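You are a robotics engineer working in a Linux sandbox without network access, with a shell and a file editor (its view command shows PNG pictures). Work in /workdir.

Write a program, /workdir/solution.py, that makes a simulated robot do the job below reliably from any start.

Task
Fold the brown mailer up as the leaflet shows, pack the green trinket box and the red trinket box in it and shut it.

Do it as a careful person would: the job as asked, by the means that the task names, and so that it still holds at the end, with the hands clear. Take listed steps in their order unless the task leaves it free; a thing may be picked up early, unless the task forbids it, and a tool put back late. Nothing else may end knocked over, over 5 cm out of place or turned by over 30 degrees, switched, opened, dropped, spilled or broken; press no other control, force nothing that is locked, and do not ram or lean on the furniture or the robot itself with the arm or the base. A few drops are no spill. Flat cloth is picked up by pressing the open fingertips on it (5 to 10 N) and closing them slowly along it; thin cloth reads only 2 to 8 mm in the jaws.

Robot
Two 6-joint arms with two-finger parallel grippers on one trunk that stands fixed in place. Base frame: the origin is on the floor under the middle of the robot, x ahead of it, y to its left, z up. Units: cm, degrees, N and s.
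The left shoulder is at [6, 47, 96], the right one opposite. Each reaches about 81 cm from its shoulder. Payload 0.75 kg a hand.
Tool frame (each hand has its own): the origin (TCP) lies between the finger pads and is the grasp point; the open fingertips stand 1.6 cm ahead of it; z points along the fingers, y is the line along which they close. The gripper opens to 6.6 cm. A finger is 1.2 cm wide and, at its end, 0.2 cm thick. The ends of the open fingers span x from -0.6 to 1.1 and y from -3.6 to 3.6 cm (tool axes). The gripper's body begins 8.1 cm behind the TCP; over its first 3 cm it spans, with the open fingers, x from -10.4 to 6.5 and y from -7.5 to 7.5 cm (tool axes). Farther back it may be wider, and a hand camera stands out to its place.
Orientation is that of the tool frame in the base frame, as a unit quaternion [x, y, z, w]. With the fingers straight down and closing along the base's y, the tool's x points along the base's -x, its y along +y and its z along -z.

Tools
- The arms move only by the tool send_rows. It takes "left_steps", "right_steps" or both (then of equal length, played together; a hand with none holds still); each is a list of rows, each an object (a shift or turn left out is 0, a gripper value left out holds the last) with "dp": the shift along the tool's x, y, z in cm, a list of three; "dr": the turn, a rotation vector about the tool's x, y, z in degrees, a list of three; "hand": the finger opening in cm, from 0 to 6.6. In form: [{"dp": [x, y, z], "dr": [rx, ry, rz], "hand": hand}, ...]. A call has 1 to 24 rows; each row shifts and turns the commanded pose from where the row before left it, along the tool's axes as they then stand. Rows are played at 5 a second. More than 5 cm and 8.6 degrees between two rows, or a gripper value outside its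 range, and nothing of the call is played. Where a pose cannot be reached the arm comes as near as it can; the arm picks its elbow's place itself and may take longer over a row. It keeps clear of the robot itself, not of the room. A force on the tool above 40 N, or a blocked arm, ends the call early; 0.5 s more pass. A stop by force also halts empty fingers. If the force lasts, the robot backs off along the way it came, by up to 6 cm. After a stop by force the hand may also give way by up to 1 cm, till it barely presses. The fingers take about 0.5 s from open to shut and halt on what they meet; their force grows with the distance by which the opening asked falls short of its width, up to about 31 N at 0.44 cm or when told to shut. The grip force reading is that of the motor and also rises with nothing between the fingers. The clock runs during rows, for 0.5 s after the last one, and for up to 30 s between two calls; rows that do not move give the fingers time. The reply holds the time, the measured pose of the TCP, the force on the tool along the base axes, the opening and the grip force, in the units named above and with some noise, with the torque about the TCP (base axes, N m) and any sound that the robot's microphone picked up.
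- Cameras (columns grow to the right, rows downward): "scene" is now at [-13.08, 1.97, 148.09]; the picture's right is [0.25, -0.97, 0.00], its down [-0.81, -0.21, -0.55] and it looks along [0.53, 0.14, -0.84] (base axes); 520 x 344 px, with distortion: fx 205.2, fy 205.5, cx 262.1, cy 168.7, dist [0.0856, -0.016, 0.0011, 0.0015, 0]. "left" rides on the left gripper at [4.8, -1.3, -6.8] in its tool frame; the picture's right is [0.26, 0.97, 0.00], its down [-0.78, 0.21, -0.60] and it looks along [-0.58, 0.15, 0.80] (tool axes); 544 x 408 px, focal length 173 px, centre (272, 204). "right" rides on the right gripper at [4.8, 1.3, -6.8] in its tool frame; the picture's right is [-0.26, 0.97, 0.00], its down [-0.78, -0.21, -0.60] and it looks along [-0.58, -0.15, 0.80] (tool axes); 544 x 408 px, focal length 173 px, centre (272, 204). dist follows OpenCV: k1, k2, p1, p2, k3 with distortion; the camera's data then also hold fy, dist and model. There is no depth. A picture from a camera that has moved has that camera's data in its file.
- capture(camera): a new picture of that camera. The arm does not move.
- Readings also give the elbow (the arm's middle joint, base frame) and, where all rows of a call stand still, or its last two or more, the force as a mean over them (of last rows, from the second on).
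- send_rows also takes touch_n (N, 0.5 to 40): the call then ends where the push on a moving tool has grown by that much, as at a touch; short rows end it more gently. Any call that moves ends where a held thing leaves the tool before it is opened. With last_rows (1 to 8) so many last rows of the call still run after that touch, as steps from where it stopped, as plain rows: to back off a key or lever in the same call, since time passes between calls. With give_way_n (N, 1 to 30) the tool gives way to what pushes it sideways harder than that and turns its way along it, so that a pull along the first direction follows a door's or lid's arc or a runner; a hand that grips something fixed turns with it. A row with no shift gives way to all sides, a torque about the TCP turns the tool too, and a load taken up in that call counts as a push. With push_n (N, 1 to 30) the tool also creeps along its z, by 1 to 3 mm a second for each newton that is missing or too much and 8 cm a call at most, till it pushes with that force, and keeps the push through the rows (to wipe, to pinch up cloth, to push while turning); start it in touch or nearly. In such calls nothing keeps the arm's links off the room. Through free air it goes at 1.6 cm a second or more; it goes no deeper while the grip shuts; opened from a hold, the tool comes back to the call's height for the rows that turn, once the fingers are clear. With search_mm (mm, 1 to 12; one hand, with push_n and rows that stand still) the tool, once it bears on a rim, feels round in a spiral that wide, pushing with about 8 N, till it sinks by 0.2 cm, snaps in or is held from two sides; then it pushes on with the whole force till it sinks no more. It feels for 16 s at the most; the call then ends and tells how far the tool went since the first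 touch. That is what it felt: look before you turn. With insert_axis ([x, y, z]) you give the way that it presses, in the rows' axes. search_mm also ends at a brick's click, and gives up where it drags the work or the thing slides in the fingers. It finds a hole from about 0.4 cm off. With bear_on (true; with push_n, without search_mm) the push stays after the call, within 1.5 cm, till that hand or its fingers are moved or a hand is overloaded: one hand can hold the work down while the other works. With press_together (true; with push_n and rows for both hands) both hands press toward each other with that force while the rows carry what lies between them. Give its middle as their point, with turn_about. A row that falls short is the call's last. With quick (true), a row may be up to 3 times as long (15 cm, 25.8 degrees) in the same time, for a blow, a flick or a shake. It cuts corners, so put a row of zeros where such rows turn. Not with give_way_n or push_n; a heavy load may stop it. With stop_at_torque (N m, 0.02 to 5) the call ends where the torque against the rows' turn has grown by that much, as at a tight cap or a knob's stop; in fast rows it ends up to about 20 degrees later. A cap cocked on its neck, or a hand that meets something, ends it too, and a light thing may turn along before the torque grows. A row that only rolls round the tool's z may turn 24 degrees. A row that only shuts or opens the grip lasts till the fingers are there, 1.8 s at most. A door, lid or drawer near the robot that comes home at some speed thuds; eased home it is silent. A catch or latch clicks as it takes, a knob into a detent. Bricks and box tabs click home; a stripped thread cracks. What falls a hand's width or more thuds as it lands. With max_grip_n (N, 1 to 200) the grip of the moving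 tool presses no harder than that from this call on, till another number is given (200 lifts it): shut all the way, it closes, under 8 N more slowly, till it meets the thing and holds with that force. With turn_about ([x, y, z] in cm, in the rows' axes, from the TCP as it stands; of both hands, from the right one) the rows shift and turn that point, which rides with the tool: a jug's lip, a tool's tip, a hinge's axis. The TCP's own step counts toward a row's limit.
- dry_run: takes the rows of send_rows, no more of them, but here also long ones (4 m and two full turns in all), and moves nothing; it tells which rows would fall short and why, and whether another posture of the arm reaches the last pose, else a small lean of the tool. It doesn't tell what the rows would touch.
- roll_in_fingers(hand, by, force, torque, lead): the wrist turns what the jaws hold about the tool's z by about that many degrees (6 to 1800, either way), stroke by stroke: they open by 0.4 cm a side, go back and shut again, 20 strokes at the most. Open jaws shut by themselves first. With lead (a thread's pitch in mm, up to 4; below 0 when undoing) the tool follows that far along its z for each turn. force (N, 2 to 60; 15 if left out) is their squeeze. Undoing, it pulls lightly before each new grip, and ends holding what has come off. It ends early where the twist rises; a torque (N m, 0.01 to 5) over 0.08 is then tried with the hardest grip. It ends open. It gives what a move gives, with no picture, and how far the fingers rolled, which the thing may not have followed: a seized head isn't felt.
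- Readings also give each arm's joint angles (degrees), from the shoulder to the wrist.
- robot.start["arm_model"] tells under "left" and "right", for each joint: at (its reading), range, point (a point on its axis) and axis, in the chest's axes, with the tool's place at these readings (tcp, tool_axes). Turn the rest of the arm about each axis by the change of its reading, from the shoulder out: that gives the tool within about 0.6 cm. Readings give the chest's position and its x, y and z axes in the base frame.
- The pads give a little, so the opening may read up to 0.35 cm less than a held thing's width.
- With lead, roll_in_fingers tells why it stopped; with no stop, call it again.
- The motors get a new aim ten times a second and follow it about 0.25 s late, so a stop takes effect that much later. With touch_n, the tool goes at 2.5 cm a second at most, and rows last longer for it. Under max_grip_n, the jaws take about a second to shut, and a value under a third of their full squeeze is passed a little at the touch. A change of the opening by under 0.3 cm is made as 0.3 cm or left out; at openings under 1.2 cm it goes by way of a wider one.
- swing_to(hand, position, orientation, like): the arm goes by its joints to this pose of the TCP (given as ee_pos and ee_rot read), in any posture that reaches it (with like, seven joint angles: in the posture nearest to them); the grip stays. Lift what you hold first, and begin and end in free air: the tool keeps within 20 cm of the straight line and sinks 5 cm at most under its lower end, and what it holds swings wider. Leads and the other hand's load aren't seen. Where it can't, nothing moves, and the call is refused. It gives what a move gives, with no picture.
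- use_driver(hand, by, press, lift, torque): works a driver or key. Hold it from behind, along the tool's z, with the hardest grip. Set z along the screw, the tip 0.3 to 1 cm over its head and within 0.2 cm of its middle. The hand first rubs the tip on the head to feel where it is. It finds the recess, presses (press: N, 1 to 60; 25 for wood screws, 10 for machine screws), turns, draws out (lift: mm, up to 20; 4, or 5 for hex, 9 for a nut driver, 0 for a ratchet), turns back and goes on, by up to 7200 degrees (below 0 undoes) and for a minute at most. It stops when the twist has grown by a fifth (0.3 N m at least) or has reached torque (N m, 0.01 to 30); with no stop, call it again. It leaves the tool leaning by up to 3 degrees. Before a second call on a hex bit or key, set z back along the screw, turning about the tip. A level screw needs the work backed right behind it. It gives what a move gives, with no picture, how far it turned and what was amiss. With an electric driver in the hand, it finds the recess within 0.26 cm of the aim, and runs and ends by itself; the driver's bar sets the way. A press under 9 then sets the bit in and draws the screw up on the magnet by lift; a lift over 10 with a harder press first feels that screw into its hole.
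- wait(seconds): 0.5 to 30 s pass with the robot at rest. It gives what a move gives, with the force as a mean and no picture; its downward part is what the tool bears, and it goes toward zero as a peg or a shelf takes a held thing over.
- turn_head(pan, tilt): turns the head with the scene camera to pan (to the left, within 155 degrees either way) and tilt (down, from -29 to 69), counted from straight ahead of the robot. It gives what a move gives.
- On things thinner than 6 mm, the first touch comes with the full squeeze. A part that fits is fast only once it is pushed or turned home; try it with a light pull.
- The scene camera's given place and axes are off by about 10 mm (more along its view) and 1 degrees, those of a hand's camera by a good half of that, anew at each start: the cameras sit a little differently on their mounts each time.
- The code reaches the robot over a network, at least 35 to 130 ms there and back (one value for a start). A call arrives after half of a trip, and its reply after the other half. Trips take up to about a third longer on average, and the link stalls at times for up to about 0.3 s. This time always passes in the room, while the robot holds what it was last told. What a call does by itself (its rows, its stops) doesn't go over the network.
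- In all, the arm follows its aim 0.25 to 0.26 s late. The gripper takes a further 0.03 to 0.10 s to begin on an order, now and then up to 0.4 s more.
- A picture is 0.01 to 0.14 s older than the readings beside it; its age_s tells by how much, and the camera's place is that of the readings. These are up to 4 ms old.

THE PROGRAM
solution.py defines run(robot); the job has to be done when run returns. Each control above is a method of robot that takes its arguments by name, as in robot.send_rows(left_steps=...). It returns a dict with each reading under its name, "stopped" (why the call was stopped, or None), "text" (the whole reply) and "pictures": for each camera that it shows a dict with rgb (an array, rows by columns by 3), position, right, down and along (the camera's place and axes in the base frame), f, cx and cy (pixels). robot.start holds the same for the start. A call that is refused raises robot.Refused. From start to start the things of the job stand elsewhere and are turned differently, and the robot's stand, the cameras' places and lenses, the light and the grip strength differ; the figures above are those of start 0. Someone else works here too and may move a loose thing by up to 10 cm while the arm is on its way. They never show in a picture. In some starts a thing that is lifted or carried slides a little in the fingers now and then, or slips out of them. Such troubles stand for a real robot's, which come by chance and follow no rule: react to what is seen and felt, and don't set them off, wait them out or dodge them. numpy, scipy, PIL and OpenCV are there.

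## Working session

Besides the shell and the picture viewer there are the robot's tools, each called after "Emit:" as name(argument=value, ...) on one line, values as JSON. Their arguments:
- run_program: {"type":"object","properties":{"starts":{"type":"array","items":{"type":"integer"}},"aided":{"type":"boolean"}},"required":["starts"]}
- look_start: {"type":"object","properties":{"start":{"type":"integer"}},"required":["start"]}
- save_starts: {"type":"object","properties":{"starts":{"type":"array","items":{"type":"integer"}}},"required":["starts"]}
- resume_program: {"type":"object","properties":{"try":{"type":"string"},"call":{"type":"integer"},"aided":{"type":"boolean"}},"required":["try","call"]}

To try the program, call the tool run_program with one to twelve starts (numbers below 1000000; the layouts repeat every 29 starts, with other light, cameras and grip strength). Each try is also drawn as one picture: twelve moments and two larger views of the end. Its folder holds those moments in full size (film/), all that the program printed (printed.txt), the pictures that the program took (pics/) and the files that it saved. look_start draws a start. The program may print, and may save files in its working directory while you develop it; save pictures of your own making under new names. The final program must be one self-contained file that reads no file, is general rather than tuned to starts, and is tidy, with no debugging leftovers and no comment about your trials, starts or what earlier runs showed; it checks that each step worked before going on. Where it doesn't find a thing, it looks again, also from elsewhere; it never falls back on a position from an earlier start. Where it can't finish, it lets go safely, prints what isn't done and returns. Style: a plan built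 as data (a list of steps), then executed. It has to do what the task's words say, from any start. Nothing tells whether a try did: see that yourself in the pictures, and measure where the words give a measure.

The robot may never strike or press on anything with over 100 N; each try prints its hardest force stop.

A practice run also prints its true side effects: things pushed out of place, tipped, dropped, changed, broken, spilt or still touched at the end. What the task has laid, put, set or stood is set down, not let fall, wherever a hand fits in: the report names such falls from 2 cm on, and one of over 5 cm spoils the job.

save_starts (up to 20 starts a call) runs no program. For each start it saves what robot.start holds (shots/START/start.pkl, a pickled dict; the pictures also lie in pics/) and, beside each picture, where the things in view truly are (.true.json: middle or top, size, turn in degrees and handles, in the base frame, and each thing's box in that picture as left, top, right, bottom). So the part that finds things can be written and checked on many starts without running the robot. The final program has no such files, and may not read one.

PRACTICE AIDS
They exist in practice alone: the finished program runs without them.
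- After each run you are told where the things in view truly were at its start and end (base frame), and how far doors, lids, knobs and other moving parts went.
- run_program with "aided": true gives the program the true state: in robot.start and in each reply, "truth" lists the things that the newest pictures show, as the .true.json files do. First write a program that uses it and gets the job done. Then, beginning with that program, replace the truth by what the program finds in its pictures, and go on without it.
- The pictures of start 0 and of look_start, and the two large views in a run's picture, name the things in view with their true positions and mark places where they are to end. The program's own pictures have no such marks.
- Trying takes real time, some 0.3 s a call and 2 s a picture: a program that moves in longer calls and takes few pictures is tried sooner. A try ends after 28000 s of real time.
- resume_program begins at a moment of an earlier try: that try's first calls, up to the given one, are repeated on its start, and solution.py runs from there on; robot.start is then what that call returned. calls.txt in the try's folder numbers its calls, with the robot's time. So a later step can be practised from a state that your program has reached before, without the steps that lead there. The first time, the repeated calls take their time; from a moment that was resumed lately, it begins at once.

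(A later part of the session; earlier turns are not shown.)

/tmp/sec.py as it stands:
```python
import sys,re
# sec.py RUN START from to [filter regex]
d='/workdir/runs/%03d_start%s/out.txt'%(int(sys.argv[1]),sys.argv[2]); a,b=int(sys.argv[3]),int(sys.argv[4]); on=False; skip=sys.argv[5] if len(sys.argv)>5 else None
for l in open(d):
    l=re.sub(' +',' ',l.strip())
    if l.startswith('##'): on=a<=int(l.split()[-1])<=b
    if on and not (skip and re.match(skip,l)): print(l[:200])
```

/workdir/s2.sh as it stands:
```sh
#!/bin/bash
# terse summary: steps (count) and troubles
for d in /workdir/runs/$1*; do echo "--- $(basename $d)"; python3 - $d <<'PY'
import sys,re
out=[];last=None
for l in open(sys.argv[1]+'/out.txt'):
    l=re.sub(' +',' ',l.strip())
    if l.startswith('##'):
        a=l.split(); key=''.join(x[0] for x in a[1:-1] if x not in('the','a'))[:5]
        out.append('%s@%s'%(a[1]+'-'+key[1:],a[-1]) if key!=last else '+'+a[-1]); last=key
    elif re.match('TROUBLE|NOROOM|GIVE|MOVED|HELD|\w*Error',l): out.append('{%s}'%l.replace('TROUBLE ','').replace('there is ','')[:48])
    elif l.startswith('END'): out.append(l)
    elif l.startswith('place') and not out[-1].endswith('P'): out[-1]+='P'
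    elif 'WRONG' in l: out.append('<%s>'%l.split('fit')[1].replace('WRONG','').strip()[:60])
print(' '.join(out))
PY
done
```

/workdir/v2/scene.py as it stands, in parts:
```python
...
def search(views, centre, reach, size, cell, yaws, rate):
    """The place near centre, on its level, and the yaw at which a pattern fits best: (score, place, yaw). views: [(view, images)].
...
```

```bash
cd /workdir; ./s2.sh 061 2>/dev/null | cut -c1-1100
```

```text
--- 061_start1
draw-ba@55 lift-fwot@73P +101 {a pose is out of reach} +141P +168 raise-fw@210 lift-beah@255 crease-te@286 raise-bw@323 fold-rbei@369P +386 fold-rfei@428 fold-lfei@473 lift-rsfo@513 raise-row@551 roll-riwo@587 press-rwh@644 lift-lsfo@662 raise-low@702 roll-liwo@736 press-lwh@776 pack-ftb@791 pack-stb@832 fold-llw@872 fold-rlw@917 {the right hand is held up} +961 fold-tf@1002 tuck-li@1032 {the tuck flap has left the jaws} +1066 {the tuck flap has left the jaws} +1093 {the tuck flap has left the jaws} +1120 <-0.7 -0.1 0.1 [38, 114, 81] T+16> {the tuck flap has left the jaws} +1150 <-0.9 -0.2 0.3 [40, 106, 71] L-6 T+22> {the tuck flap has left the jaws} +1178 <-0.9 -0.2 -0.3 [45, 100, 68] L-6 T+19> {the tuck flap has left the jaws} +1205 <-0.8 -0.2 -1.4 [41, 95, 67] L-6 T+21> {the tuck flap has left the jaws} +1230 <-1.0 -0.2 -0.9 [37, 80, 73] L-6 T+25> {the tuck flap has left the jaws} +1255 <-1.0 -0.2 -1.6 [37, 71, 66] L-7 T+26> {the tuck flap has left the jaws} +1283 {GIVE UP could not tuck the lid in} END calls 1284 real 2126 s cpu 258 s
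--- 061_start12
draw-ba@54 lift-fwot@77P +103 +141 raise-fw@179 lift-beah@217 crease-te@248 raise-bw@287 fold-rbei@328P +351 fold-rfei@387 fold-lfei@426 lift-rsfo@471 raise-row@503 roll-riwo@533 {the right hand is held up} <0.0 -0.1 0.3 [166, 169, 218] lfe+12 lbe-11 rbe+8 rt+24 ri-22> +574 {NOROOM no room for both hands} <0.1 0.1 0.0 [171, 175, 228] lfe+12 lbe-3 rt+19 ri-28> +579P <-0.1 0.0 0.3 [183, 193, 241] lfe+12 rfe+8 rt+19 ri-28> +597P <0.0 0.0 -0.1 [60, 135, 156] lfe+14 lbe+4 ri-27> {the right hand is held up} <-0.1 0.0 -0.4 [178, 214, 239] lfe+13 rt+30 ri-32> +638 <0.2 0.0 0.2 [59, 189, 169] lfe+17 lbe+7> {the right hand is held up} <0.1 -0.1 0.7 [187, 221, 198] lfe+17 rt+37 ri-39> +675 <0.1 0.1 -1.3 [63, 185, 145] lfe+18 ri-39> <-0.1 0.1 -0.2 [238, 192, 215] lfe+6 rbe+4 rt+33 ri-35> +742 <0.2 0.1 -0.1 [277, 171, 222] lfe+10 rbe+3 rt+32 ri-36> +805 {NOROOM no room for both hands} <0.0 0.0 -0.1 [167, 170, 244] lfe+23 rfe+6 rt+32 ri-37> +810P <0.0 -0.1 0.3 [166, 185, 248] lfe+24 rfe+5 rt+32 ri-37> +829P <0.0 -0.1 -0.9 [62, 188, 179] lfe+27 lbe+6 ri-37> <0.0 0.0 -0.8 [276, 184, 213] lfe+27 rfe+
--- 061_start14
draw-ba@54 lift-fwot@73P +97 +136 {stopped in row 11 (left hand): the force on the } raise-fw@173 lift-beah@211 crease-te@242 raise-bw@279 fold-rbei@316P +335 fold-rfei@370 fold-lfei@415 lift-rsfo@457 raise-row@496 roll-riwo@530 press-rwh@589 lift-lsfo@603 raise-low@642 roll-liwo@678 press-lwh@722 pack-ftb@736 pack-stb@772 fold-llw@803 fold-rlw@845 fold-tf@892 tuck-li@920 put-bb@959 END calls 983 real 1741 s cpu 189 s
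--- 061_start17
draw-ba@52 lift-fwot@72P +100 raise-fw@139 lift-beah@178 crease-te@209 raise-bw@247 fold-rbei@286P +305 fold-rfei@338 fold-lfei@379 lift-rsfo@422 raise-row@457 roll-riwo@499 press-rwh@556 lift-lsfo@569 raise-low@602 roll-liwo@634 press-lwh@681 pack-ftb@695 pack-stb@729 fold-llw@767 fold-rlw@806 fold-tf@849 tuck-li@879 put-bb@918 END calls 940 real 1713 s cpu 202 s
--- 061_start2
draw-ba@54 lift-fwot@76P +100 +139 +179 raise-fw@216 lift-beah@259 crease-te@288 raise-bw@324 fold-rbei@366P +386 fold-rfei@419 fold-lfei@461 lift-rsfo@503 <0.1 0.0 -0.5 [172, 251, 193] lfe-15> fold-lfei@539 <-0.1 -0.2 0.0 [146, 31, 181] lfe-14> raise-row@577 roll-riwo@611 <0.0 -0.2 0.2 [124, 183, 254] lfe-3 rfe+3 rt+20 ri-31> +677 {NOROOM no room for both hands} <0.0 0.1 0.0 [153, 194, 261] rfe+3 rt+23 ri-28> +682P <0.0 0.0 -0.4 [154, 181, 244] rfe+3 rt+23 ri-28> +702 <-0.1 -0.1 0.1 [178, 183, 254] rfe+4 rbe+3 rt+24 ri-28> +763 <0.0 0.0 0.2 [170, 191, 241] F+3 rfe+4 rbe+4 rt+24 ri-28> +824 <0.0 0.0 -0.2 [155, 182, 256] rfe+4 rt+24 ri-29> +879 <0.1 0.0 -0.1 [179, 184, 259] lbe-4 rfe+4 rbe+5 rt+25 ri-29> +943 {NOROOM no room for both hands} <0.0 0.0 0.2 [151, 173, 267] lbe-4 rfe+4 rbe+3 rt+24 ri-29> +948P <0.0 0.0 0.0 [163, 180, 242] lbe-4 rfe+4 rt+24 ri-29> +971 <0.0 -0.1 -0.1 [165, 193, 245] rfe+3 rt+24 ri-29> +1034 <0.0 -0.1 0.2 [177, 178, 246] rfe+4 rt+25 ri-29> +1096 {GIVE UP could not roll the right inner wall over} END calls 1097 real 2028 s cpu 247 s
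--- 061_start20
draw-ba@54 lift-fwot@77P +103 {a pose is out of reach} +141 {a pose is out of reach} +177P +202 {stopped in row 4 (left hand): the force on the t} {HELD UP a pose is out of reach} {HELD UP a pose is out of reach} {HELD UP a pose is out of reach} {HELD UP a pose is out of reach} {HELD UP a pose is out of reach} +247P {a pose is out of reach} {HELD UP a pose is out of reach} {HELD UP a pose is out of reach} {HELD UP a pose is out of reach} {HELD UP a pose is out of reach} {HELD UP a pose is out of reach} +264P {a pose is out of reach} {HELD UP a pose is out of reach} {HELD UP a pose is out of reach} {HELD UP a pose is out of reach} {HELD UP a pose is out of reach} {HELD UP a pose is out of reach} +281P {a pose is out of reach} {HELD UP a pose is out of reach} {HELD UP a pose is out of reach} {HELD UP a pose is out of reach} {HELD UP a pose is out of reach} {HELD UP a pose is out of reach} +298P {a pose is out of reach} {HELD UP a pose is out of reach} {HELD UP a pose is out of reach} {HELD UP a pose is out of reach} {HELD UP a pose is out of reach} {HELD UP a pose is out of reach} +315
--- 061_start23
draw-ba@54 lift-fwot@73P +105 {a pose is out of reach} +142P +170 +206 {stopped in row 10 (left hand): the force on the } raise-fw@246 lift-beah@288 crease-te@320 raise-bw@355 fold-rbei@391P +411 fold-rfei@447 fold-lfei@485 lift-rsfo@522 raise-row@559 roll-riwo@594 <-0.1 -0.1 0.2 [159, 221, 246] F+6 rt+15 ri-14> press-rwh@656 lift-lsfo@673 raise-low@706 roll-liwo@741 press-lwh@788 pack-ftb@804 pack-stb@840 fold-llw@875 fold-rlw@914 fold-tf@955 tuck-li@985 put-bb@1025 END calls 1048 real 1767 s cpu 212 s
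--- 061_start26
draw-ba@55 lift-fwot@77P +106 raise-fw@142 lift-beah@181 crease-te@212 raise-bw@246 fold-rbei@284P +303 fold-rfei@338 fold-lfei@377 lift-rsfo@416 raise-row@449 <0.0 0.1 0.1 [157, 205, 192] lfe-16 ri+3> fold-lfei@485 <-0.2 -0.1 -0.3 [137, 22, 206] lfe-15 rt-4> roll-riwo@521 <0.0 -0.1 0.6 [157, 166, 285] rfe+5 rt+27 ri-36> +583 <0.0 0.0 -0.4 [65, 134, 226] ri-36> <-0.1 0.0 0.0 [170, 156, 287] rfe+5 rt+28 ri-35> +647 <0.1 0.0 -0.7 [62, 156, 236] ri-35> <0.0 0.1 0.0 [171, 154, 279] rfe+5 ro-4 rt+30 ri-32> +709 <0.0 -0.1 -0.6 [71, 154, 220] ri-34> <0.1 0.0 -0.4 [165, 153, 278] rfe+5 ro-4 rt+31 ri-32> +767 {NOROOM no room for both hands} <0.0 0.0 0.0 [162, 154, 273] rfe+4 ro-4 rt+31 ri-32> +772P <-0.1 0.0 0.6 [166, 153, 287] rfe+4 rt+29 ri-34> +791 <0.1 0.0 -0.4 [60, 160, 241] ri-35> <0.0 0.1 -0.5 [162, 148, 284] rfe+3 ro-5 rt+31 ri-31> +856 <0.0 0.0 0.3 [66, 130, 240] ri-31> <0.1 -0.1 0.0 [178, 177, 277] rfe+3 rt+29 ri-34> +914 <-0.1 0.1 0.0 [63, 155, 234] ri-35> <0.0 0.1 -0.5 [170, 163, 251] rt+28 ri-35> +975 {NOROOM no room for both hands} <0.0 0.0 0.1 [155, 164, 254] lbe-4 rt+29 ri-34>
--- 061_start3
draw-ba@52 lift-fwot@72P +102 {a pose is out of reach} +137 {a pose is out of reach} +175 {a pose is out of reach} +209 {a pose is out of reach} +247 {a pose is out of reach} +286 {a pose is out of reach} +325P +357P +379P +402 raise-fw@446 lift-beah@492 crease-te@528 raise-bw@567 fold-rbei@614 fold-rfei@650 fold-lfei@696 lift-rsfo@735 raise-row@774 roll-riwo@807 press-rwh@869 lift-lsfo@886P +905 raise-low@943 roll-liwo@979 <0.0 -0.1 0.2 [166, 71, 305] lfe-4 lt+8 li-30> +1036 {NOROOM no room for both hands} <0.0 0.2 -0.3 [141, 187, 300] lt+17 li-21> +1045P {NOROOM no room for both hands} <0.1 0.0 0.1 [143, 195, 298] lt+16 li-21> +1050P {NOROOM no room for both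 hands} <0.0 0.0 -0.1 [148, 196, 300] lt+16 li-21> +1055P {NOROOM no room for both hands} <0.0 0.0 0.1 [140, 183, 292] lo-5 lt+7 li-32> +1060P {NOROOM no room for both hands} <0.0 0.0 0.0 [148, 194, 298] lt+16 li-21> +1065P {NOROOM no room for both hands} <0.0 0.0 0.1 [150, 178, 290] lo-5 lt+7 li-32> +1070P {NOROOM no room for both hands} <0.0 0.0 -0.1 [154, 180, 293] lbe+3 lt+5 li-35> +1075P {NOROOM no room for both hands} <0.0
--- 061_start8
draw-ba@54 lift-fwot@78P +104 raise-fw@140 lift-beah@183 crease-te@210 raise-bw@248 fold-rbei@290P +309 fold-rfei@346 fold-lfei@391 lift-rsfo@431 raise-row@462 <0.0 0.1 -0.7 [186, 260, 165] lfe-16> fold-lfei@498 <0.2 -0.3 1.0 [141, 17, 196] lfe-16> roll-riwo@534 press-rwh@587 lift-lsfo@603P +622 raise-low@651 roll-liwo@682 press-lwh@729 pack-ftb@743 pack-stb@777 fold-llw@809 fold-rlw@849 fold-tf@889 tuck-li@917 put-bb@953 END calls 978 real 1759 s cpu 228 s
```

```bash
cd /workdir; python3 /tmp/rl.py 061 1 | cut -c1-330 | head -50
```

```text
1 r 587 rz[-0.3 0.0 -0.9] x1.0 y-1.4 56/10(83,88,89) 73/12(83,88,89) 78/14(83,88,89) 86/17(83,88,89) 91/32(83,87,89) 95/48(85,87,89) 98/58(85,87,89) s95 r81!! => 90/81/98 fe90 be90 F88 B87
1 l 736 lz[0.3 0.0 -0.9] x1.0 y-1.6 50/9(88,87,90) 72/12(88,87,90) 81/12(88,87,90) 93/12(88,87,91) 99/22(88,87,91) 99/40(88,87,91) 99/53(88,87,91) s98 r80!! => 90/80/99 fe90 be90 F89 B89
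12 r 533 rz[-0.3 0.2 -0.9] x-1.0 y-1.5 25/3(81,76,88) 43/10(81,76,105) 63/17(81,76,107) 65/24(81,76,114) 60/40(81,76,126) 52/51(81,76,124) 36/74(81,74,120) 23/91(81,74,114) TR => 53/33/47 fe82 be82 F81 B38
12 r 574 => 53/33/47 fe82 be82 F81 B38
12 r 579 lz[0.0 0.1 -1.0] x0.0 => 53/33/47 fe82 be82 F82 B36
12 r 597 rz[-0.5 0.3 -0.8] x-1.0 y-1.3 23/44(83,86,88) TR => 53/19/47 fe82 be88 F83 B42
12 r 638 rz[-0.4 0.3 -0.9] x-1.0 y-1.7 -13/69(85,86,92) TR => 53/-13/47 fe82 be92 F84 B45
12 r 675 rz[-0.3 0.2 -0.9] x1.0 y-0.2 16/57(84,88,89) 23/67(84,88,91) 25/73(84,88,91) 29/77(84,88,91) 38/90(84,86,91) 40/104(84,86,90) 40/116(84,86,90) s58 r60 r60 r60 r60 => 53/31/69 fe82 be88 F84 B47
12 r 742 rz[-0.5 0.4 -0.8] x-0.9 y-1.6 31/69(87,88,88) 31/69(87,88,90) 31/70(87,88,90) 34/78(87,88,90) 39/87(87,88,90) 44/101(87,88,90) 48/108(87,88,90) s60 r60 r60 r60 r60 => 54/32/70 fe84 be88 F86 B49
12 r 805 => 54/32/70 fe84 be88 F86 B49
12 r 810 lz[0.0 0.0 -1.0] x0.0 => 52/32/70 fe85 be88 F88 B47
12 r 829 rz[-0.5 0.4 -0.8] x-0.9 y-1.6 32/70(90,88,89) 32/70(90,88,89) 32/70(90,88,89) 34/77(90,88,89) 40/87(90,88,89) 44/98(90,88,89) 49/111(90,88,89) s60 r60 r60 r60 r60 => 53/32/70 fe86 be88 F89 B48
12 r 892 rz[-0.5 0.4 -0.8] x-0.9 y-1.6 32/70(89,89,89) 32/70(89,89,89) 32/70(89,89,89) 35/79(89,89,89) 40/91(89,87,89) 44/98(89,87,89) 47/109(89,87,89) s59 r60 r60 r60 r60 => 53/32/70 fe86 be88 F89 B48
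12 r 956 rz[-0.5 0.3 -0.8] x-1.0 y-1.5 32/70(89,88,90) 33/74(89,88,90) 33/78(89,88,90) 41/91(89,88,90) 44/98(89,88,90) 48/111(89,88,90) s60 r60 r60 r60 r60 => 54/32/72 fe86 be88 F88 B48
14 r 530 rz[-0.3 0.1 -0.9] x1.0 y-0.2 59/10(79,86,88) 68/13(79,86,97) 71/16(79,86,97) 75/24(80,86,99) 71/53(80,86,96) 71/72(80,86,91) 71/83(80,86,89) s71 r78 r81!! => 90/79/100 fe90 be90 F88 B86
14 l 678 lz[0.3 0.0 -0.9] x1.0 y-1.5 28/11(88,87,88) 28/14(88,87,90) 28/14(88,87,90) 28/14(88,87,90) 28/18(88,87,90) 28/37(88,87,90) 28/53(88,87,90) s28 r28 r28 => 90/90/90 fe90 be90 F89 B89
17 r 499 rz[-0.4 0.2 -0.9] x-1.0 y-1.6 61/8(89,86,88) 73/11(89,86,90) 78/11(89,86,90) 92/11(89,86,90) 99/24(89,86,90) 99/41(89,86,90) 99/55(89,86,90) s97 r75 r83!! => 90/83/96 fe90 be90 F88 B86
17 l 634 lz[0.3 -0.1 -0.9] x1.0 y-1.6 29/11(88,87,90) 29/14(88,87,90) 29/14(88,87,90) 29/14(88,87,90) 29/20(88,87,90) 29/39(88,87,90) 29/48(88,87,92) s29 r29 r29!! => 90/85/94 fe90 be90 F89 B89
2 r 611 rz[-0.3 0.0 -0.9] x1.0 y0.0 22/4(78,88,88) 43/12(78,88,92) 69/12(78,88,97) 72/16(78,88,97) 76/23(78,88,97) 73/51(81,88,97) 73/71(81,88,89) 73/82(81,88,89) s70 r73 r75 r76 r73 => 51/42/63 fe87 be89 F83 B46
2 r 677 => 51/42/63 fe87 be89 F83 B46
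2 r 682 lz[0.0 0.1 -1.0] x0.0 => 51/42/63 fe87 be89 F85 B45
2 r 702 rz[-0.5 0.2 -0.8] x-1.0 y-1.6 42/64(85,87,90) 46/68(85,87,90) 52/79(85,87,88) 56/89(85,87,88) 62/98(85,87,88) s70 r72 r70 r71 r70 => 51/41/64 fe87 be87 F85 B48
2 r 763 rz[-0.5 0.2 -0.8] x-1.0 y-1.5 43/66(85,87,88) 43/66(85,87,90) 46/70(85,87,90) 51/81(85,87,88) 56/88(85,87,88) 61/100(85,87,88) s68 r72 r74 r73 r75 => 51/41/64 fe87 be87 F85 B50
2 r 824 rz[-0.5 0.3 -0.8] x-1.0 y-1.6 43/67(85,87,90) 43/67(85,87,90) 51/79(85,87,88) 55/88(85,87,88) 59/98(85,87,88) s69 r72 r73 r73 r69 => 50/41/64 fe87 be88 F85 B48
2 r 879 rz[-0.5 0.2 -0.8] x-1.0 y-1.7 43/67(85,87,88) 43/67(85,87,90) 46/72(85,87,90) 51/78(85,87,89) 55/87(85,87,89) 60/100(85,87,89) s67 r71 r71 r70 r68 => 50/41/65 fe87 be87 F85 B49
2 r 943 => 50/41/65 fe87 be87 F85 B49
2 r 948 lz[0.0 0.1 -1.0] x0.0 => 50/41/64 fe87 be87 F86 B48
2 r 971 rz[-0.5 0.2 -0.8] x-1.0 y-1.6 43/68(86,88,88) 43/68(86,88,90) 43/70(86,88,90) 51/80(86,88,88) 54/88(86,88,88) 59/101(86,88,88) s67 r69 r70 r68 r67 => 50/41/65 fe87 be87 F86 B49
2 r 1034 rz[-0.5 0.2 -0.8] x-1.0 y-1.5 43/68(86,87,89) 46/73(86,87,89) 50/82(86,87,89) 53/90(86,87,89) 59/103(86,87,89) s66 r69 r70 r69 r68 => 50/41/65 fe87 be87 F85 B49
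23 r 594 rz[-0.4 0.0 -0.9] x1.0 y-0.1 22/4(79,87,89) 43/12(79,87,92) 66/12(79,87,96) 69/16(79,87,96) 74/30(81,87,96) 74/49(81,87,96) 74/67(81,87,89) 76/81(81,87,89) s72 r75 r77 r77 r78 => 90/75/104 fe90 be90 F84 B83
23 l 741 lz[0.3 0.0 -0.9] x1.0 y-1.5 18/10(88,87,90) 42/20(88,87,90) 63/20(88,87,90) 71/20(88,87,90) 84/20(88,87,91) 99/22(88,87,91) 99/38(88,87,91) 99/54(88,87,91) s97 r75 r82!! => 90/82/97 fe90 be90 F89 B89
26 r 521 rz[-0.4 0.2 -0.9] x-1.0 y-1.3 53/8(89,79,90) 68/14(89,79,90) 71/17(89,79,97) 68/36(89,79,100) 63/63(89,79,91) 58/85(89,79,90) 56/98(89,79,90) s56 r60 r62 r62 r62 => 51/36/68 fe85 be88 F88 B40
26 r 583 rz[-0.5 0.2 -0.8] x-1.0 y-1.5 36/68(88,84,89) 36/68(88,84,89) 36/68(88,84,89) 38/73(88,84,89) 44/86(88,84,89) 48/96(88,84,89) 54/106(88,84,89) s62 r66 r67 r66 r66 => 51/36/68 fe85 be87 F88 B44
26 r 647 rz[-0.5 0.3 -0.8] x-1.0 y-1.5 36/70(88,82,89) 36/70(88,82,89) 36/70(88,82,89) 39/74(88,82,89) 44/86(88,82,89) 47/93(88,82,89) 53/104(88,82,89) s60 r62 r63 r63 r62 => 51/36/68 fe85 be87 F88 B45
26 r 709 rz[-0.5 0.2 -0.8] x-1.0 y-1.5 36/70(88,86,89) 36/70(88,86,89) 38/72(88,86,89) 44/86(88,86,89) 48/94(88,86,89) 54/104(88,86,89) s62 r66 r67 r64 r66 => 51/36/69 fe84 be87 F87 B47
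26 r 767 => 51/36/69 fe84 be87 F87 B47
26 r 772 lz[0.0 0.0 -1.0] x0.0 => 51/36/69 fe85 be87 F88 B46
26 r 791 rz[-0.5 0.4 -0.8] x-0.9 y-1.7 36/70(88,84,89) 36/70(88,84,89) 36/70(88,84,89) 36/70(88,84,89) 43/84(88,84,89) 49/94(88,84,89) 52/101(88,84,89) s64 r66 r66 r64 r64 => 51/36/69 fe85 be87 F88 B47
26 r 856 rz[-0.5 0.2 -0.8] x-1.0 y-1.6 37/70(88,86,89) 37/70(88,86,89) 37/73(88,86,89) 44/85(88,86,89) 48/94(88,86,89) 52/104(88,86,89) s63 r65 r66 r65 r65 => 51/36/69 fe85 be87 F88 B48
26 r 914 rz[-0.5 0.4 -0.8] x-0.9 y-1.6 36/70(88,86,89) 36/70(88,86,89) 36/70(88,86,89) 43/81(88,86,89) 49/94(88,86,89) 53/103(88,86,89) s62 r65 r66 r65 r67 => 51/36/69 fe84 be87 F87 B48
26 r 975 => 51/36/69 fe84 be87 F87 B48
3 r 807 rz[-0.4 0.2 -0.9] x-1.0 y-1.6 20/3(80,87,88) 46/12(80,87,92) 70/12(80,87,94) 74/14(80,87,94) 80/24(80,87,94) 86/38(84,87,94) 91/51(84,87,93) 94/58(84,87,90) s94 r73 r81!! => 90/80/99 fe90 be90 F88 B87
3 l 979 lz[0.3 0.0 -0.9] x1.0 y-1.7 52/10(90,88,90) 73/13(90,88,90) 81/13(90,88,90) 89/13(90,88,92) 99/21(90,88,92) 99/40(90,88,92) 99/54(90,88,90) s98 r96 r84 r74 r71 => 52/55/64 fe89 be88 F90 B88
3 l 1036 => 52/55/64 fe89 be88 F90 B88
3 l 1045 => 52/55/64 fe89 be88 F90 B88
3 l 1050 => 52/55/64 fe89 be88 F90 B88
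3 l 1055 => 52/55/64 fe89 be88 F90 B88
3 l 1060 => 52/55/64 fe89 be88 F90 B88
3 l 1065 => 52/55/64 fe89 be88 F90 B88
3 l 1070 => 52/55/64 fe89 be88 F90 B88
```

```bash
cd /workdir; python3 /tmp/sec.py 061 26 521 521 | cut -c1-170;  python3 /tmp/sec.py 061 17 499 556 | cut -c1-170
```

```text
## roll the right inner wall over the ears 521
plan right cost 2.0 gap 0.85 z[-0.3 0.1 -0.9] x[0.0 1.0 0.1] hold [-8.4 2.5 2.2] z[0.0 0.4 -0.9]
grip l526 [-8.0 5.4 3.6] e[0 0 -2] F[-1 1 3] o0.2 g34 lbe=90
f x[0 0 0] l527 [-8.2 5.3 3.6] e[2 0 -1] F[5 4 -1] o0.2 g33
f x[-1 -1 1] l528 [-8.6 4.9 3.5] e[-2 3 -1] F[5 5 2] o0.2 g33 B=44 |38.1 3.3 -85
f x[-1 -1 1] l529 [-8.7 4.3 3.4] e[-2 4 1] F[4 4 3] o0.2 g33 B=52 |38.1 3.3 -84
f x[-1 -2 1] l530 [-8.6 3.8 3.2] e[-2 4 3] F[2 5 5] o0.2 g33 B=60 lbe=89
f x[-1 -2 0] l531 [-8.5 3.2 2.8] e[-1 4 4] F[-2 1 15] o0.2 g33 B=70
f x[0 -3 -1] l532 [-8.5 2.5 1.9] e[0 1 1] F[2 6 23] o0.2 g34 B=85
hold l535 [-8.7 2.8 2.3] e[-2 -1 -2] F[1 1 1] o0.2 g33 B=79 lo=2 |38.1 3.3 -84 t2
glance |38.1 3.3 -83 t2 | fit -0.1 0.1 -0.3 [56, 224, 191]
plan right cost 4.7 gap 0.07 z[-0.4 0.2 -0.9] x[-0.1 -1.0 -0.2]
f x[0 0 0] r543 [19.3 -1.3 4.5] e[1 2 0] F[2 -3 1] o6.3 g0 ro=27 |38.2 3.4 -82 t1
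f x[0 0 0] r544 [15.7 -1.5 6.9] e[0 0 1] F[1 0 -3] o6.3 g0 rfe=85 ro=47 rt=36
f x[0 0 0] r545 [10.7 -1.7 7.6] e[-1 -2 0] F[3 -3 2] o6.3 g0 lbe=91 rfe=88 ri=6 ro=75 rt=47 |38.1 3.5 -83 t1
f x[0 0 0] r546 [8.2 -1.7 6.4] e[0 -2 -1] F[4 -4 1] o6.3 g0 rbe=94 rfe=90 ri=8 ro=90 rt=53 |38.1 3.4 -83
f x[0 0 0] r547 [6.2 -1.5 5.6] e[0 0 0] F[7 -5 6] o4.8 g1 rbe=98 ri=14 rt=68 |38.2 3.7 -84
f x[0 1 0] r548 [6.0 -1.2 5.2] e[-1 3 4] F[4 -1 7] o4.8 g3 lbe=93 rfe=97 ri=17 rt=71 |38.3 3.9 -84
f x[0 0 -1] r549 [6.1 -1.3 4.1] e[0 2 3] F[6 0 9] o4.8 g1 rfe=100 ri=36 rt=68
f x[0 0 -2] r550 [6.1 -1.7 3.0] e[-1 -2 -2] F[5 -2 5] o4.4 g1 rbe=96 rfe=91 ri=63 rt=63 |38.0 3.8 -85
f x[0 0 -1] r551 [6.5 -1.8 2.2] e[-1 -3 -4] F[4 -1 4] o3.6 g4 rbe=92 rfe=90 ri=85 rt=58
f x[1 0 0] r552 [7.0 -1.5 2.0] e[0 0 -1] F[3 -3 6] o2.7 g3 rbe=89 ri=98 ro=89 rt=56
squeeze r554 [8.3 -1.4 1.9] e[3 1 -2] F[-2 1 -2] o0.8 g33 B=80 lbe=90 ri=122 ro=90 |38.0 3.2 -83 t1
rock 8 r555 [8.1 -1.2 2.0] e[1 3 0] F[-2 2 0] o1.4 g4 ri=120 rt=54
rock 8 r556 [8.3 -1.2 1.9] e[3 3 -1] F[-3 3 -3] o1.2 g31 rt=56
rock -3 r557 [8.4 -1.4 1.8] e[5 1 -3] F[5 -4 12] o0.8 g32 rt=60
rock 8 r559 [8.1 -1.3 1.9] e[1 2 -2] F[-4 3 -3] o1.3 g5 rt=57
rock 8 r560 [8.2 -1.4 1.9] e[2 1 -2] F[-3 2 -1] o1.2 g33
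rock -3 r561 [8.4 -1.5 1.8] e[5 0 -2] F[5 -3 12] o0.8 g33 ri=118 rt=62 |38.0 3.1 -84 t1
rock 12 r563 [8.1 -1.3 2.0] e[1 2 0] F[-3 2 -1] o1.6 g5 rt=55 |38.1 3.2 -83 t1
rock 12 r564 [8.1 -1.3 2.0] e[1 2 0] F[-6 4 0] o1.5 g34
rock -3 r565 [8.4 -1.4 1.8] e[4 1 -2] F[7 -5 14] o0.8 g27 rt=62
rock 8 r567 [8.1 -1.4 1.9] e[1 1 -1] F[-3 3 -1] o1.3 g5 rt=57 |38.0 3.3 -84 t1
rock 8 r568 [8.1 -1.4 1.9] e[2 1 -1] F[-4 2 -2] o1.2 g33 rt=59
rock -3 r569 [8.4 -1.4 1.8] e[4 1 -2] F[5 -4 11] o0.8 g33 B=82 rt=62 |38.0 3.1 -84 t1
open r573 [8.1 -3.8 8.2] e[-1 2 2] F[-4 3 -3] o3.2 g0 B=80 rfe=85 ri=70 ro=52 rt=37 |37.6 2.9 -85 t3
turn l574 [-6.9 2.6 2.1] e[-3 -2 -2] F[-4 -2 6] o0.2 g33 B=82 lbe=105 lo=3 |37.8 3.0 -84 t3
=> B=40 F=88 lbe=89 lfe=93 rbe=88 rfe=85 ri=68 ro=51 rt=36 |37.1 3.0 -82 | fit 0.0 -0.1 0.6 [157, 166, 285] rfe+5 rt+27 ri-36 WRONG
## roll the right inner wall over the ears 499
plan right cost 3.7 gap 0.91 z[-0.3 0.1 -0.9] x[0.0 1.0 0.1] hold [-8.4 2.5 2.2] z[0.0 0.3 -0.9]
grip l508 [-8.1 5.6 3.7] e[1 0 -1] F[3 2 4] o0.2 g32 lbe=90
f x[0 0 0] l509 [-8.3 5.5 3.7] e[1 -1 -1] F[6 4 -2] o0.2 g33 |35.8 2.5 -84
f x[0 0 0] l510 [-8.6 5.1 3.7] e[-2 2 0] F[6 4 5] o0.2 g33 B=38 |35.9 2.8 -84
f x[0 0 0] l511 [-8.7 4.5 3.6] e[-2 4 1] F[3 5 6] o0.2 g33 B=45 |35.8 2.8 -83
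f x[0 -1 0] l512 [-8.7 4.0 3.4] e[-2 5 4] F[3 6 7] o0.2 g33 B=54
f x[1 -1 -2] l513 [-8.6 3.5 3.1] e[-2 7 7] F[0 4 12] o0.2 g33 B=62
f x[2 -2 -4] l514 [-8.6 2.1 1.4] e[-2 -3 -4] F[2 5 23] o0.2 g33 B=92
hold l518 [-8.9 2.0 1.8] e[-3 -4 -1] F[-1 -1 -1] o0.2 g33 B=86 |35.7 3.0 -82
glance | fit 0.0 0.0 0.0 [57, 241, 204] lfe-8 ri+3
plan right cost 5.3 gap -0.16 z[-0.4 0.2 -0.9] x[-0.1 -1.0 -0.1]
f x[0 0 0] r525 [18.4 -1.6 5.0] e[0 -1 -1] F[2 -3 1] o6.3 g0 |35.7 2.9 -83
f x[0 0 0] r526 [15.3 -1.5 7.0] e[1 0 1] F[1 0 -4] o6.3 g0 ro=47 rt=39
f x[-1 1 0] r527 [10.5 -1.8 7.6] e[-2 -3 0] F[4 -4 1] o6.3 g0 lbe=92 rfe=88 ri=6 ro=72 rt=51 |35.5 2.9 -85 t1
f x[0 1 0] r528 [8.3 -1.7 6.4] e[0 -2 -1] F[4 -2 2] o6.3 g0 ri=8 ro=84 rt=61 |35.5 2.9 -85
f x[-1 2 0] r529 [6.2 -1.7 5.4] e[0 -2 -1] F[7 -2 5] o4.7 g1 rfe=90 ri=11 ro=90 rt=73
f x[-1 2 0] r530 [6.0 -1.4 4.9] e[-1 1 2] F[5 -1 6] o4.8 g3 rt=78 |35.5 3.2 -85
f x[-1 2 0] r531 [6.0 -1.4 3.9] e[-1 1 1] F[4 0 6] o4.7 g1 rt=92
f x[0 1 0] r532 [6.2 -1.7 3.0] e[-1 -2 -2] F[4 -3 5] o4.2 g1 lbe=93 ri=24 rt=99 |35.4 3.2 -86
f x[0 1 0] r533 [6.6 -1.9 2.2] e[0 -4 -3] F[2 -2 4] o3.8 g0 lbe=92 ri=41 |35.2 3.1 -85
f x[0 2 1] r534 [7.2 -1.5 1.8] e[2 0 -3] F[2 -3 3] o2.9 g1 rbe=90 ri=55 |35.4 2.8 -84
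squeeze r536 [7.7 -1.5 2.1] e[-3 0 3] F[-3 0 3] o2.1 g33 lbe=90 ri=64 ro=89 rt=97 |35.4 2.6 -84 t1
rock 8 r537 [8.1 -1.4 2.0] e[1 1 2] F[-8 5 1] o1.2 g33 ri=108 rt=69
rock 8 r538 [8.1 -1.4 2.0] e[1 1 2] F[-2 2 8] o1.2 g33
rock -3 r539 [8.2 -1.4 1.9] e[2 1 1] F[3 -2 16] o0.8 g33 ri=105 rt=75
rock 8 r541 [8.0 -1.4 1.8] e[0 1 0] F[-5 3 -2] o1.4 g4 ri=102 rt=77 |35.5 2.7 -84
rock 8 r542 [8.2 -1.4 1.7] e[2 1 -1] F[-6 4 0] o1.2 g33 ri=99 rt=80 |35.4 2.6 -84 t1
rock -3 r543 [8.5 -1.5 1.7] e[5 0 -1] F[4 -3 15] o0.8 g33 ri=97 rt=83 |35.3 2.4 -83 heard: click, click
open r547 [8.6 -3.4 7.5] e[1 0 -2] F[-4 3 -2] o3.2 g0 lbe=80 |36.9 1.9 -73
turn l548 [-7.0 2.4 1.7] e[-3 -2 0] F[-5 0 5] o0.2 g34 lbe=91 |37.3 2.0 -71 t1
=> B=86 F=88 lbe=90 lfe=86 rbe=90 rfe=90 ri=96 ro=90 rt=83 |37.3 1.9 -71 | fit -0.1 0.0 0.3 [166, 283, 236] rt+7 ri-6
## press the right wall home 556
plan right cost 0.6 gap 0.62 z[0.0 0.2 -1.0] x[1.0 0.0 0.0]
hold r563 [7.6 0.0 5.6] e[0 0 0] F[0 -1 21] o0.0 g26 ri=91 rt=89
seat r563 [7.6 0.0 5.6] e[0 0 0] F[0 -1 21] o0.0 g26
=> B=87 F=88 lbe=90 lfe=86 rbe=90 rfe=90 ri=91 ro=89 rt=89 |37.3 1.9 -71 | fit 0.0 0.0 0.3 [183, 234, 194]
```

```bash
cd /workdir; cat > /tmp/ang.py <<'E'
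import sys,re,glob
# ang.py RUN 'F,lfe' from-text to-text : angles after each step
for d in sorted(glob.glob('/workdir/runs/%03d_*'%int(sys.argv[1]))):
    out=[];on=False
    for l in open(d+'/out.txt'):
        l=re.sub(' +',' ',l.strip())
        if l.startswith('##'):
            a=l.split(); key=a[1][:4]+'-'+''.join(x[0] for x in a[2:-1] if x not in('the','a'))[:3]
            if sys.argv[3] in l: on=True
            if sys.argv[4] in l and on: break
        elif l.startswith('=>') and on:
            t=l.split('|')[0]; out.append(key+':'+'/'.join((re.search(r'\b'+n+r'=(-?\d+)',t) or [0,'.'])[1] for n in sys.argv[2].split(',')))
    print(d.split('start')[1],' '.join(out))
E
python3 /tmp/ang.py 61 F,lfe,rfe 'raise the front' 'roll the right'; grep -h hard runs/061_*/out.txt | awk '{print $2,$5,$9,$10,$11,$14,$15}' | tr '\n' ';' | cut -c1-2500
```

```text
1 rais-fw:83/-10/-10 lift-bea:83/-10/-10 crea-te:83/-10/-10 rais-bw:83/-10/-10 fold-rbe:83/-10/-10 fold-rbe:83/-10/-10 fold-rfe:83/-10/87 fold-lfe:83/90/87 lift-rsf:83/90/87 rais-row:83/90/87
12 rais-fw:90/-36/-36 lift-bea:89/-36/-36 crea-te:89/-36/-36 rais-bw:89/-36/-36 fold-rbe:87/-36/-36 fold-rbe:87/-36/-36 fold-rfe:80/-34/82 fold-lfe:80/81/82 lift-rsf:80/81/82 rais-row:80/81/82
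14 rais-fw:90/-37/-37 lift-bea:90/-37/-37 crea-te:90/-37/-37 rais-bw:90/-37/-37 fold-rbe:90/-37/-37 fold-rbe:90/-37/-37 fold-rfe:80/-36/83 fold-lfe:79/85/83 lift-rsf:79/85/83 rais-row:79/85/83
17 rais-fw:90/-36/-36 lift-bea:90/-36/-36 crea-te:90/-36/-36 rais-bw:90/-36/-36 fold-rbe:90/-36/-36 fold-rbe:90/-36/-36 fold-rfe:89/-36/85 fold-lfe:90/87/85 lift-rsf:90/87/85 rais-row:89/86/85
2 rais-fw:89/-29/-29 lift-bea:89/-29/-29 crea-te:89/-29/-29 rais-bw:89/-29/-29 fold-rbe:89/-29/-29 fold-rbe:89/-29/-29 fold-rfe:88/-29/87 fold-lfe:89/87/87 lift-rsf:89/87/86 fold-lfe:89/90/86 rais-row:78/90/87
20 
23 rais-fw:89/-34/-34 lift-bea:88/-34/-34 crea-te:88/-34/-34 rais-bw:88/-33/-33 fold-rbe:88/-33/-33 fold-rbe:88/-33/-33 fold-rfe:89/-33/89 fold-lfe:89/90/89 lift-rsf:89/90/89 rais-row:79/90/89
26 rais-fw:90/-39/-39 lift-bea:90/-38/-38 crea-te:90/-38/-38 rais-bw:90/-38/-38 fold-rbe:90/-38/-38 fold-rbe:90/-38/-38 fold-rfe:80/-36/83 fold-lfe:89/88/83 lift-rsf:89/88/83 rais-row:88/88/83 fold-lfe:89/93/83
3 rais-fw:91/-38/-38 lift-bea:91/-38/-38 crea-te:90/-38/-38 rais-bw:90/-38/-38 fold-rbe:90/-38/-38 fold-rfe:89/-38/85 fold-lfe:80/89/85 lift-rsf:80/89/85 rais-row:80/89/85
8 rais-fw:91/-39/-39 lift-bea:91/-39/-39 crea-te:91/-39/-39 rais-bw:91/-39/-39 fold-rbe:91/-39/-39 fold-rbe:91/-39/-39 fold-rfe:88/-39/86 fold-lfe:88/88/86 lift-rsf:88/88/86 rais-row:89/88/86 fold-lfe:89/92/86
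r243 3.1] F[-4 2 11] F=139 lfe=-7;r244 2.5] F[0 -6 18] F=142 lfe=-16;r245 2.2] F[-3 -5 22] F=144 lfe=-20;r205 3.0] F[-4 2 14] F=142 lfe=-15;r206 2.6] F[0 -5 20] F=146 lfe=-24;r207 2.4] F[-1 -6 23] F=148 lfe=-32;r208 2.1] F[-2 -6 22] F=153 lfe=-49;r198 3.2] F[-1 -2 14] F=142 lfe=-16;r199 2.9] F[-1 -4 20] F=146 lfe=-26;r200 2.7] F[-5 -1 22] F=150 lfe=-38;r201 2.1] F[-6 -1 20] F=158 lfe=-67;r165 3.1] F[-4 2 13] F=142 lfe=-16;r166 2.9] F[-6 3 19] F=145 lfe=-22;r167 2.7] F[-8 1 21] F=148 lfe=-30;r168 2.6] F[-6 -1 21] F=150 lfe=-38;r169 2.2] F[-10 4 18] F=156 lfe=-60;r245 2.9] F[-3 -1 13] F=141 lfe=-13;r246 2.4] F[-4 -2 19] F=145 lfe=-22;r247 2.3] F[-5 0 22] F=147 lfe=-28;r248 2.3] F[-6 0 22]  ;r249 2.2] F[-6 1 22] lfe=-32 rfe=-32;r250 2.2] F[-7 2 22] F=149 lfe=-36;r275 2.9] F[-3 -2 14] F=142 lfe=-16;r276 2.5] F[-1 -4 20] F=146 lfe=-24;r277 2.3] F[-2 -7 24] F=148 lfe=-31;r278 2.2] F[-5 -1 22] F=150 lfe=-39;r168 3.0] F[-2 -2 15] F=142 lfe=-16;r169 2.8] F[-3 -2 20] F=146 lfe=-25;r170 2.7] F[-3 -5 22] F=149 lfe=-33;r171 2.4] F[-4 -2 22] F=154 lfe=-51;r172 2.0] F[-5 -3 22] F=160 lfe=-75;r477 3.3] F[0 -5 13] F=141 lfe=-12;r478 3.0] F[-1 -4 17] F=145 lfe=-21;r479 2.8] F[-1 -5 21] F=148 lfe=-30;r480 2.6] F[-4 -3 20] F=152 lfe=-44;r481 2.1] F[-3 -3 19] F=160 lfe=-72;r170 3.1] F[0 -4 15] F=143 lfe=-16;r171 2.9] F[-3 -3 20] F=146 lfe=-26;r172 2.7] F[-3 -1 22] F=149 lfe=-35;r173 2.3] F[-6 1 20] F=157 lfe=-64;r174 2.1] F[-4 -3 24] F=160 lfe=-76;
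```

```bash
cd /workdir; python3 /tmp/sec.py 061 2 577 577 | cut -c1-150;  python3 /tmp/sec.py 061 23 559 559 | cut -c1-150 | grep -v '^f x.*g[0-9]* *$'; python3 /tmp/sec.py 061 14 370 370 | cut -c1-150; python3 /tmp/sec.py 061 12 533 533 | cut -c1-150 | head -12
```

```text
## raise the right outer wall 577
plan right cost 1.4 gap 0.87 z[-0.2 0.0 -1.0] x[0.0 -1.0 0.0] hold [-2.2 -5.6 3.3] z[0.3 0.2 -1.0]
hold l584 [-2.1 -5.5 3.4] e[0 0 0] F[-2 -2 21] o0.2 g33 F=78 |37.0 2.1 -90
glance | fit -0.3 0.1 0.1 [9, 210, 158] F+6 lbe+4 ro+3 rt-5
plan right cost 0.0 gap 0.86 z[-0.2 0.0 -1.0] x[0.0 -1.0 0.0]
f x[0 0 0] r593 [15.9 -0.2 4.1] e[-4 -2 1] F[4 -3 1] o3.6 g0 ro=16 rt=19
f x[1 0 0] r594 [15.1 -0.3 5.2] e[-1 -3 -3] F[1 -1 -3] o3.6 g0 ri=4 ro=23 rt=21
f x[1 0 1] r595 [14.0 -0.1 6.6] e[2 -1 -3] F[1 0 -3] o3.6 g0 ro=31 rt=23
f x[1 0 2] r596 [12.5 0.0 7.8] e[2 0 -1] F[6 -3 0] o3.6 g0 ri=6 ro=38 rt=28
f x[1 1 3] r597 [10.6 0.0 8.8] e[2 0 0] F[6 -4 -1] o3.6 g1 ri=8 ro=48 rt=32
f x[0 1 3] r598 [8.5 0.1 9.2] e[2 1 0] F[6 -3 0] o3.6 g0 ro=62
f x[-1 1 2] r599 [6.4 0.1 9.1] e[2 1 0] F[6 -3 1] o3.6 g1 ro=76
f x[-1 1 2] r600 [4.3 0.1 8.6] e[3 1 0] F[7 -3 1] o3.6 g1 rbe=97 rfe=96 ro=92
=> B=32 F=78 lbe=86 lfe=90 rbe=90 rfe=87 ri=3 ro=44 rt=18 |37.1 2.0 -90 | fit 0.0 0.2 0.3 [128, 223, 193] lfe-6 ro-5 rt+6
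## raise the right outer wall 559
plan right cost 1.5 gap 0.89 z[-0.2 0.0 -1.0] x[0.0 -1.0 0.0] hold [-2.2 -5.7 3.3] z[0.3 0.2 -1.0]
hold l569 [-2.3 -5.8 3.3] e[0 0 0] F[-2 -1 23] o0.2 g32 B=32 F=79 |38.3 3.8 -91
glance | fit -0.1 0.0 0.1 [29, 189, 179] rfe-4
plan right cost 0.0 gap 0.89 z[-0.2 0.0 -1.0] x[0.0 -1.0 0.0]
f x[0 0 0] r578 [13.9 -0.2 6.6] e[1 -2 -2] F[1 0 -2] o3.6 g0 ri=5 ro=32 rt=21
f x[0 1 1] r579 [12.3 -0.1 7.9] e[0 -1 -1] F[5 -3 0] o3.6 g0 ri=7 ro=40 rt=26
f x[0 1 1] r580 [10.5 0.0 8.8] e[1 0 0] F[5 -3 0] o3.6 g0 ro=50 rt=28
f x[0 1 0] r581 [8.4 0.1 9.2] e[1 1 0] F[6 -3 1] o3.6 g1 ri=10 ro=61 rt=33
f x[-1 1 0] r582 [6.4 0.1 9.0] e[2 1 -1] F[5 -3 2] o3.6 g0 ro=76
f x[-2 1 0] r583 [4.2 0.1 8.4] e[2 1 -1] F[6 -3 1] o3.6 g0 rbe=98 rfe=98 ro=92
=> B=32 F=79 lbe=86 lfe=90 rbe=92 rfe=89 ri=4 ro=44 rt=18 |38.3 3.8 -91 | fit -0.1 0.1 0.7 [160, 238, 213]
## fold the right front ear in 370
plan right cost 2.2 gap 0.39 z[-0.2 0.0 -1.0] x[-0.5 -0.9 0.1] hold [-4.2 -5.7 3.3] z[0.3 0.2 -1.0]
hold l381 [-4.2 -5.7 3.3] e[0 0 0] F[-1 -1 21] o0.2 g33 B=31 F=80 |38.2 3.6 -86
glance | fit -0.1 0.1 -0.2 [7, 182, 157]
plan right cost 1.7 gap 0.19 z[-0.2 0.1 -1.0] x[-0.5 -0.9 0.0]
f x[0 0 0] r391 [9.8 -9.5 2.2] e[-2 -2 -1] F[0 -1 -2] o0.0 g23 |38.2 3.6 -85
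f x[0 0 0] r392 [10.6 -8.4 2.6] e[-3 2 3] F[-5 1 -2] o0.0 g23 rfe=-15
f x[1 0 0] r393 [11.5 -7.3 2.6] e[-1 3 2] F[-2 1 -1] o0.0 g23 rfe=1
f x[2 -1 0] r394 [12.1 -6.2 2.5] e[1 1 0] F[3 -3 3] o0.0 g23 rfe=15
f x[2 -1 0] r395 [11.7 -4.9 2.5] e[0 -1 -1] F[3 -4 3] o0.0 g23 rfe=33
f x[2 -1 0] r396 [10.8 -3.7 2.7] e[-1 -3 0] F[3 -4 2] o0.0 g23 rfe=51
f x[1 0 0] r397 [10.3 -3.1 2.7] e[1 -3 -1] F[5 -4 2] o0.0 g23 rfe=66
f x[1 1 0] r398 [9.4 -2.4 2.7] e[1 -1 -1] F[4 -4 1] o0.0 g23 rfe=83
f x[0 1 -1] r399 [8.3 -2.2 2.7] e[0 -2 -1] F[5 -4 2] o0.0 g23 rfe=101
f x[0 2 -1] r400 [7.1 -2.2 2.7] e[0 -1 -1] F[6 -3 1] o0.0 g22 rfe=120
f x[0 2 0] r401 [6.0 -2.7 2.7] e[1 -1 -1] F[6 -3 0] o0.0 g23 rfe=136
f x[0 2 0] r402 [5.2 -3.0 2.6] e[1 0 -2] F[5 -2 1] o0.0 g23 rfe=146
f x[0 2 0] r403 [4.7 -3.4 2.7] e[2 2 0] F[6 -3 1] o0.0 g23 rfe=159
=> B=31 F=80 lbe=88 lfe=-36 rbe=90 rfe=83 |38.1 3.6 -85 | fit -0.1 0.0 0.1 [194, 226, 203] F+6
## roll the right inner wall over the ears 533
plan right cost 2.2 gap 0.90 z[-0.3 0.1 -0.9] x[0.0 1.0 0.1] hold [-8.4 2.5 2.2] z[0.0 0.4 -0.9]
grip l541 [-8.2 5.5 3.8] e[-1 -1 1] F[-2 -4 1] o0.2 g20 lbe=90 |38.5 3.3 -84
f x[0 0 0] l542 [-8.2 5.6 3.8] e[2 -1 1] F[5 5 -1] o0.2 g20
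f x[-1 0 0] l543 [-8.7 5.3 3.7] e[-2 4 1] F[4 4 5] o0.2 g20 B=40 |38.9 3.7 -83
f x[-1 -1 0] l544 [-8.7 4.6 3.6] e[-3 5 2] F[3 5 5] o0.2 g20 B=48
f x[0 -2 -1] l545 [-8.8 3.8 3.1] e[-3 3 1] F[4 5 5] o0.2 g20 B=61 lbe=88 |38.8 3.6 -82
f x[1 -2 -1] l546 [-8.7 2.9 2.5] e[-3 1 1] F[1 3 5] o0.2 g20 B=74
f x[2 -2 -2] l547 [-8.8 2.7 2.2] e[-4 3 4] F[-1 5 26] o0.2 g21 B=78 F=81 lo=2 |38.6 3.5 -81 t1
hold l550 [-9.4 2.5 2.2] e[-5 -5 -5] F[0 -1 0] o0.2 g20 lbe=85 lfe=78 |38.9 4.0 -78
glance | fit 0.1 -0.1 1.0 [64, 231, 188]
plan right cost 3.5 gap 0.38 z[-0.3 0.2 -0.9] x[-0.1 -1.0 -0.2]
```

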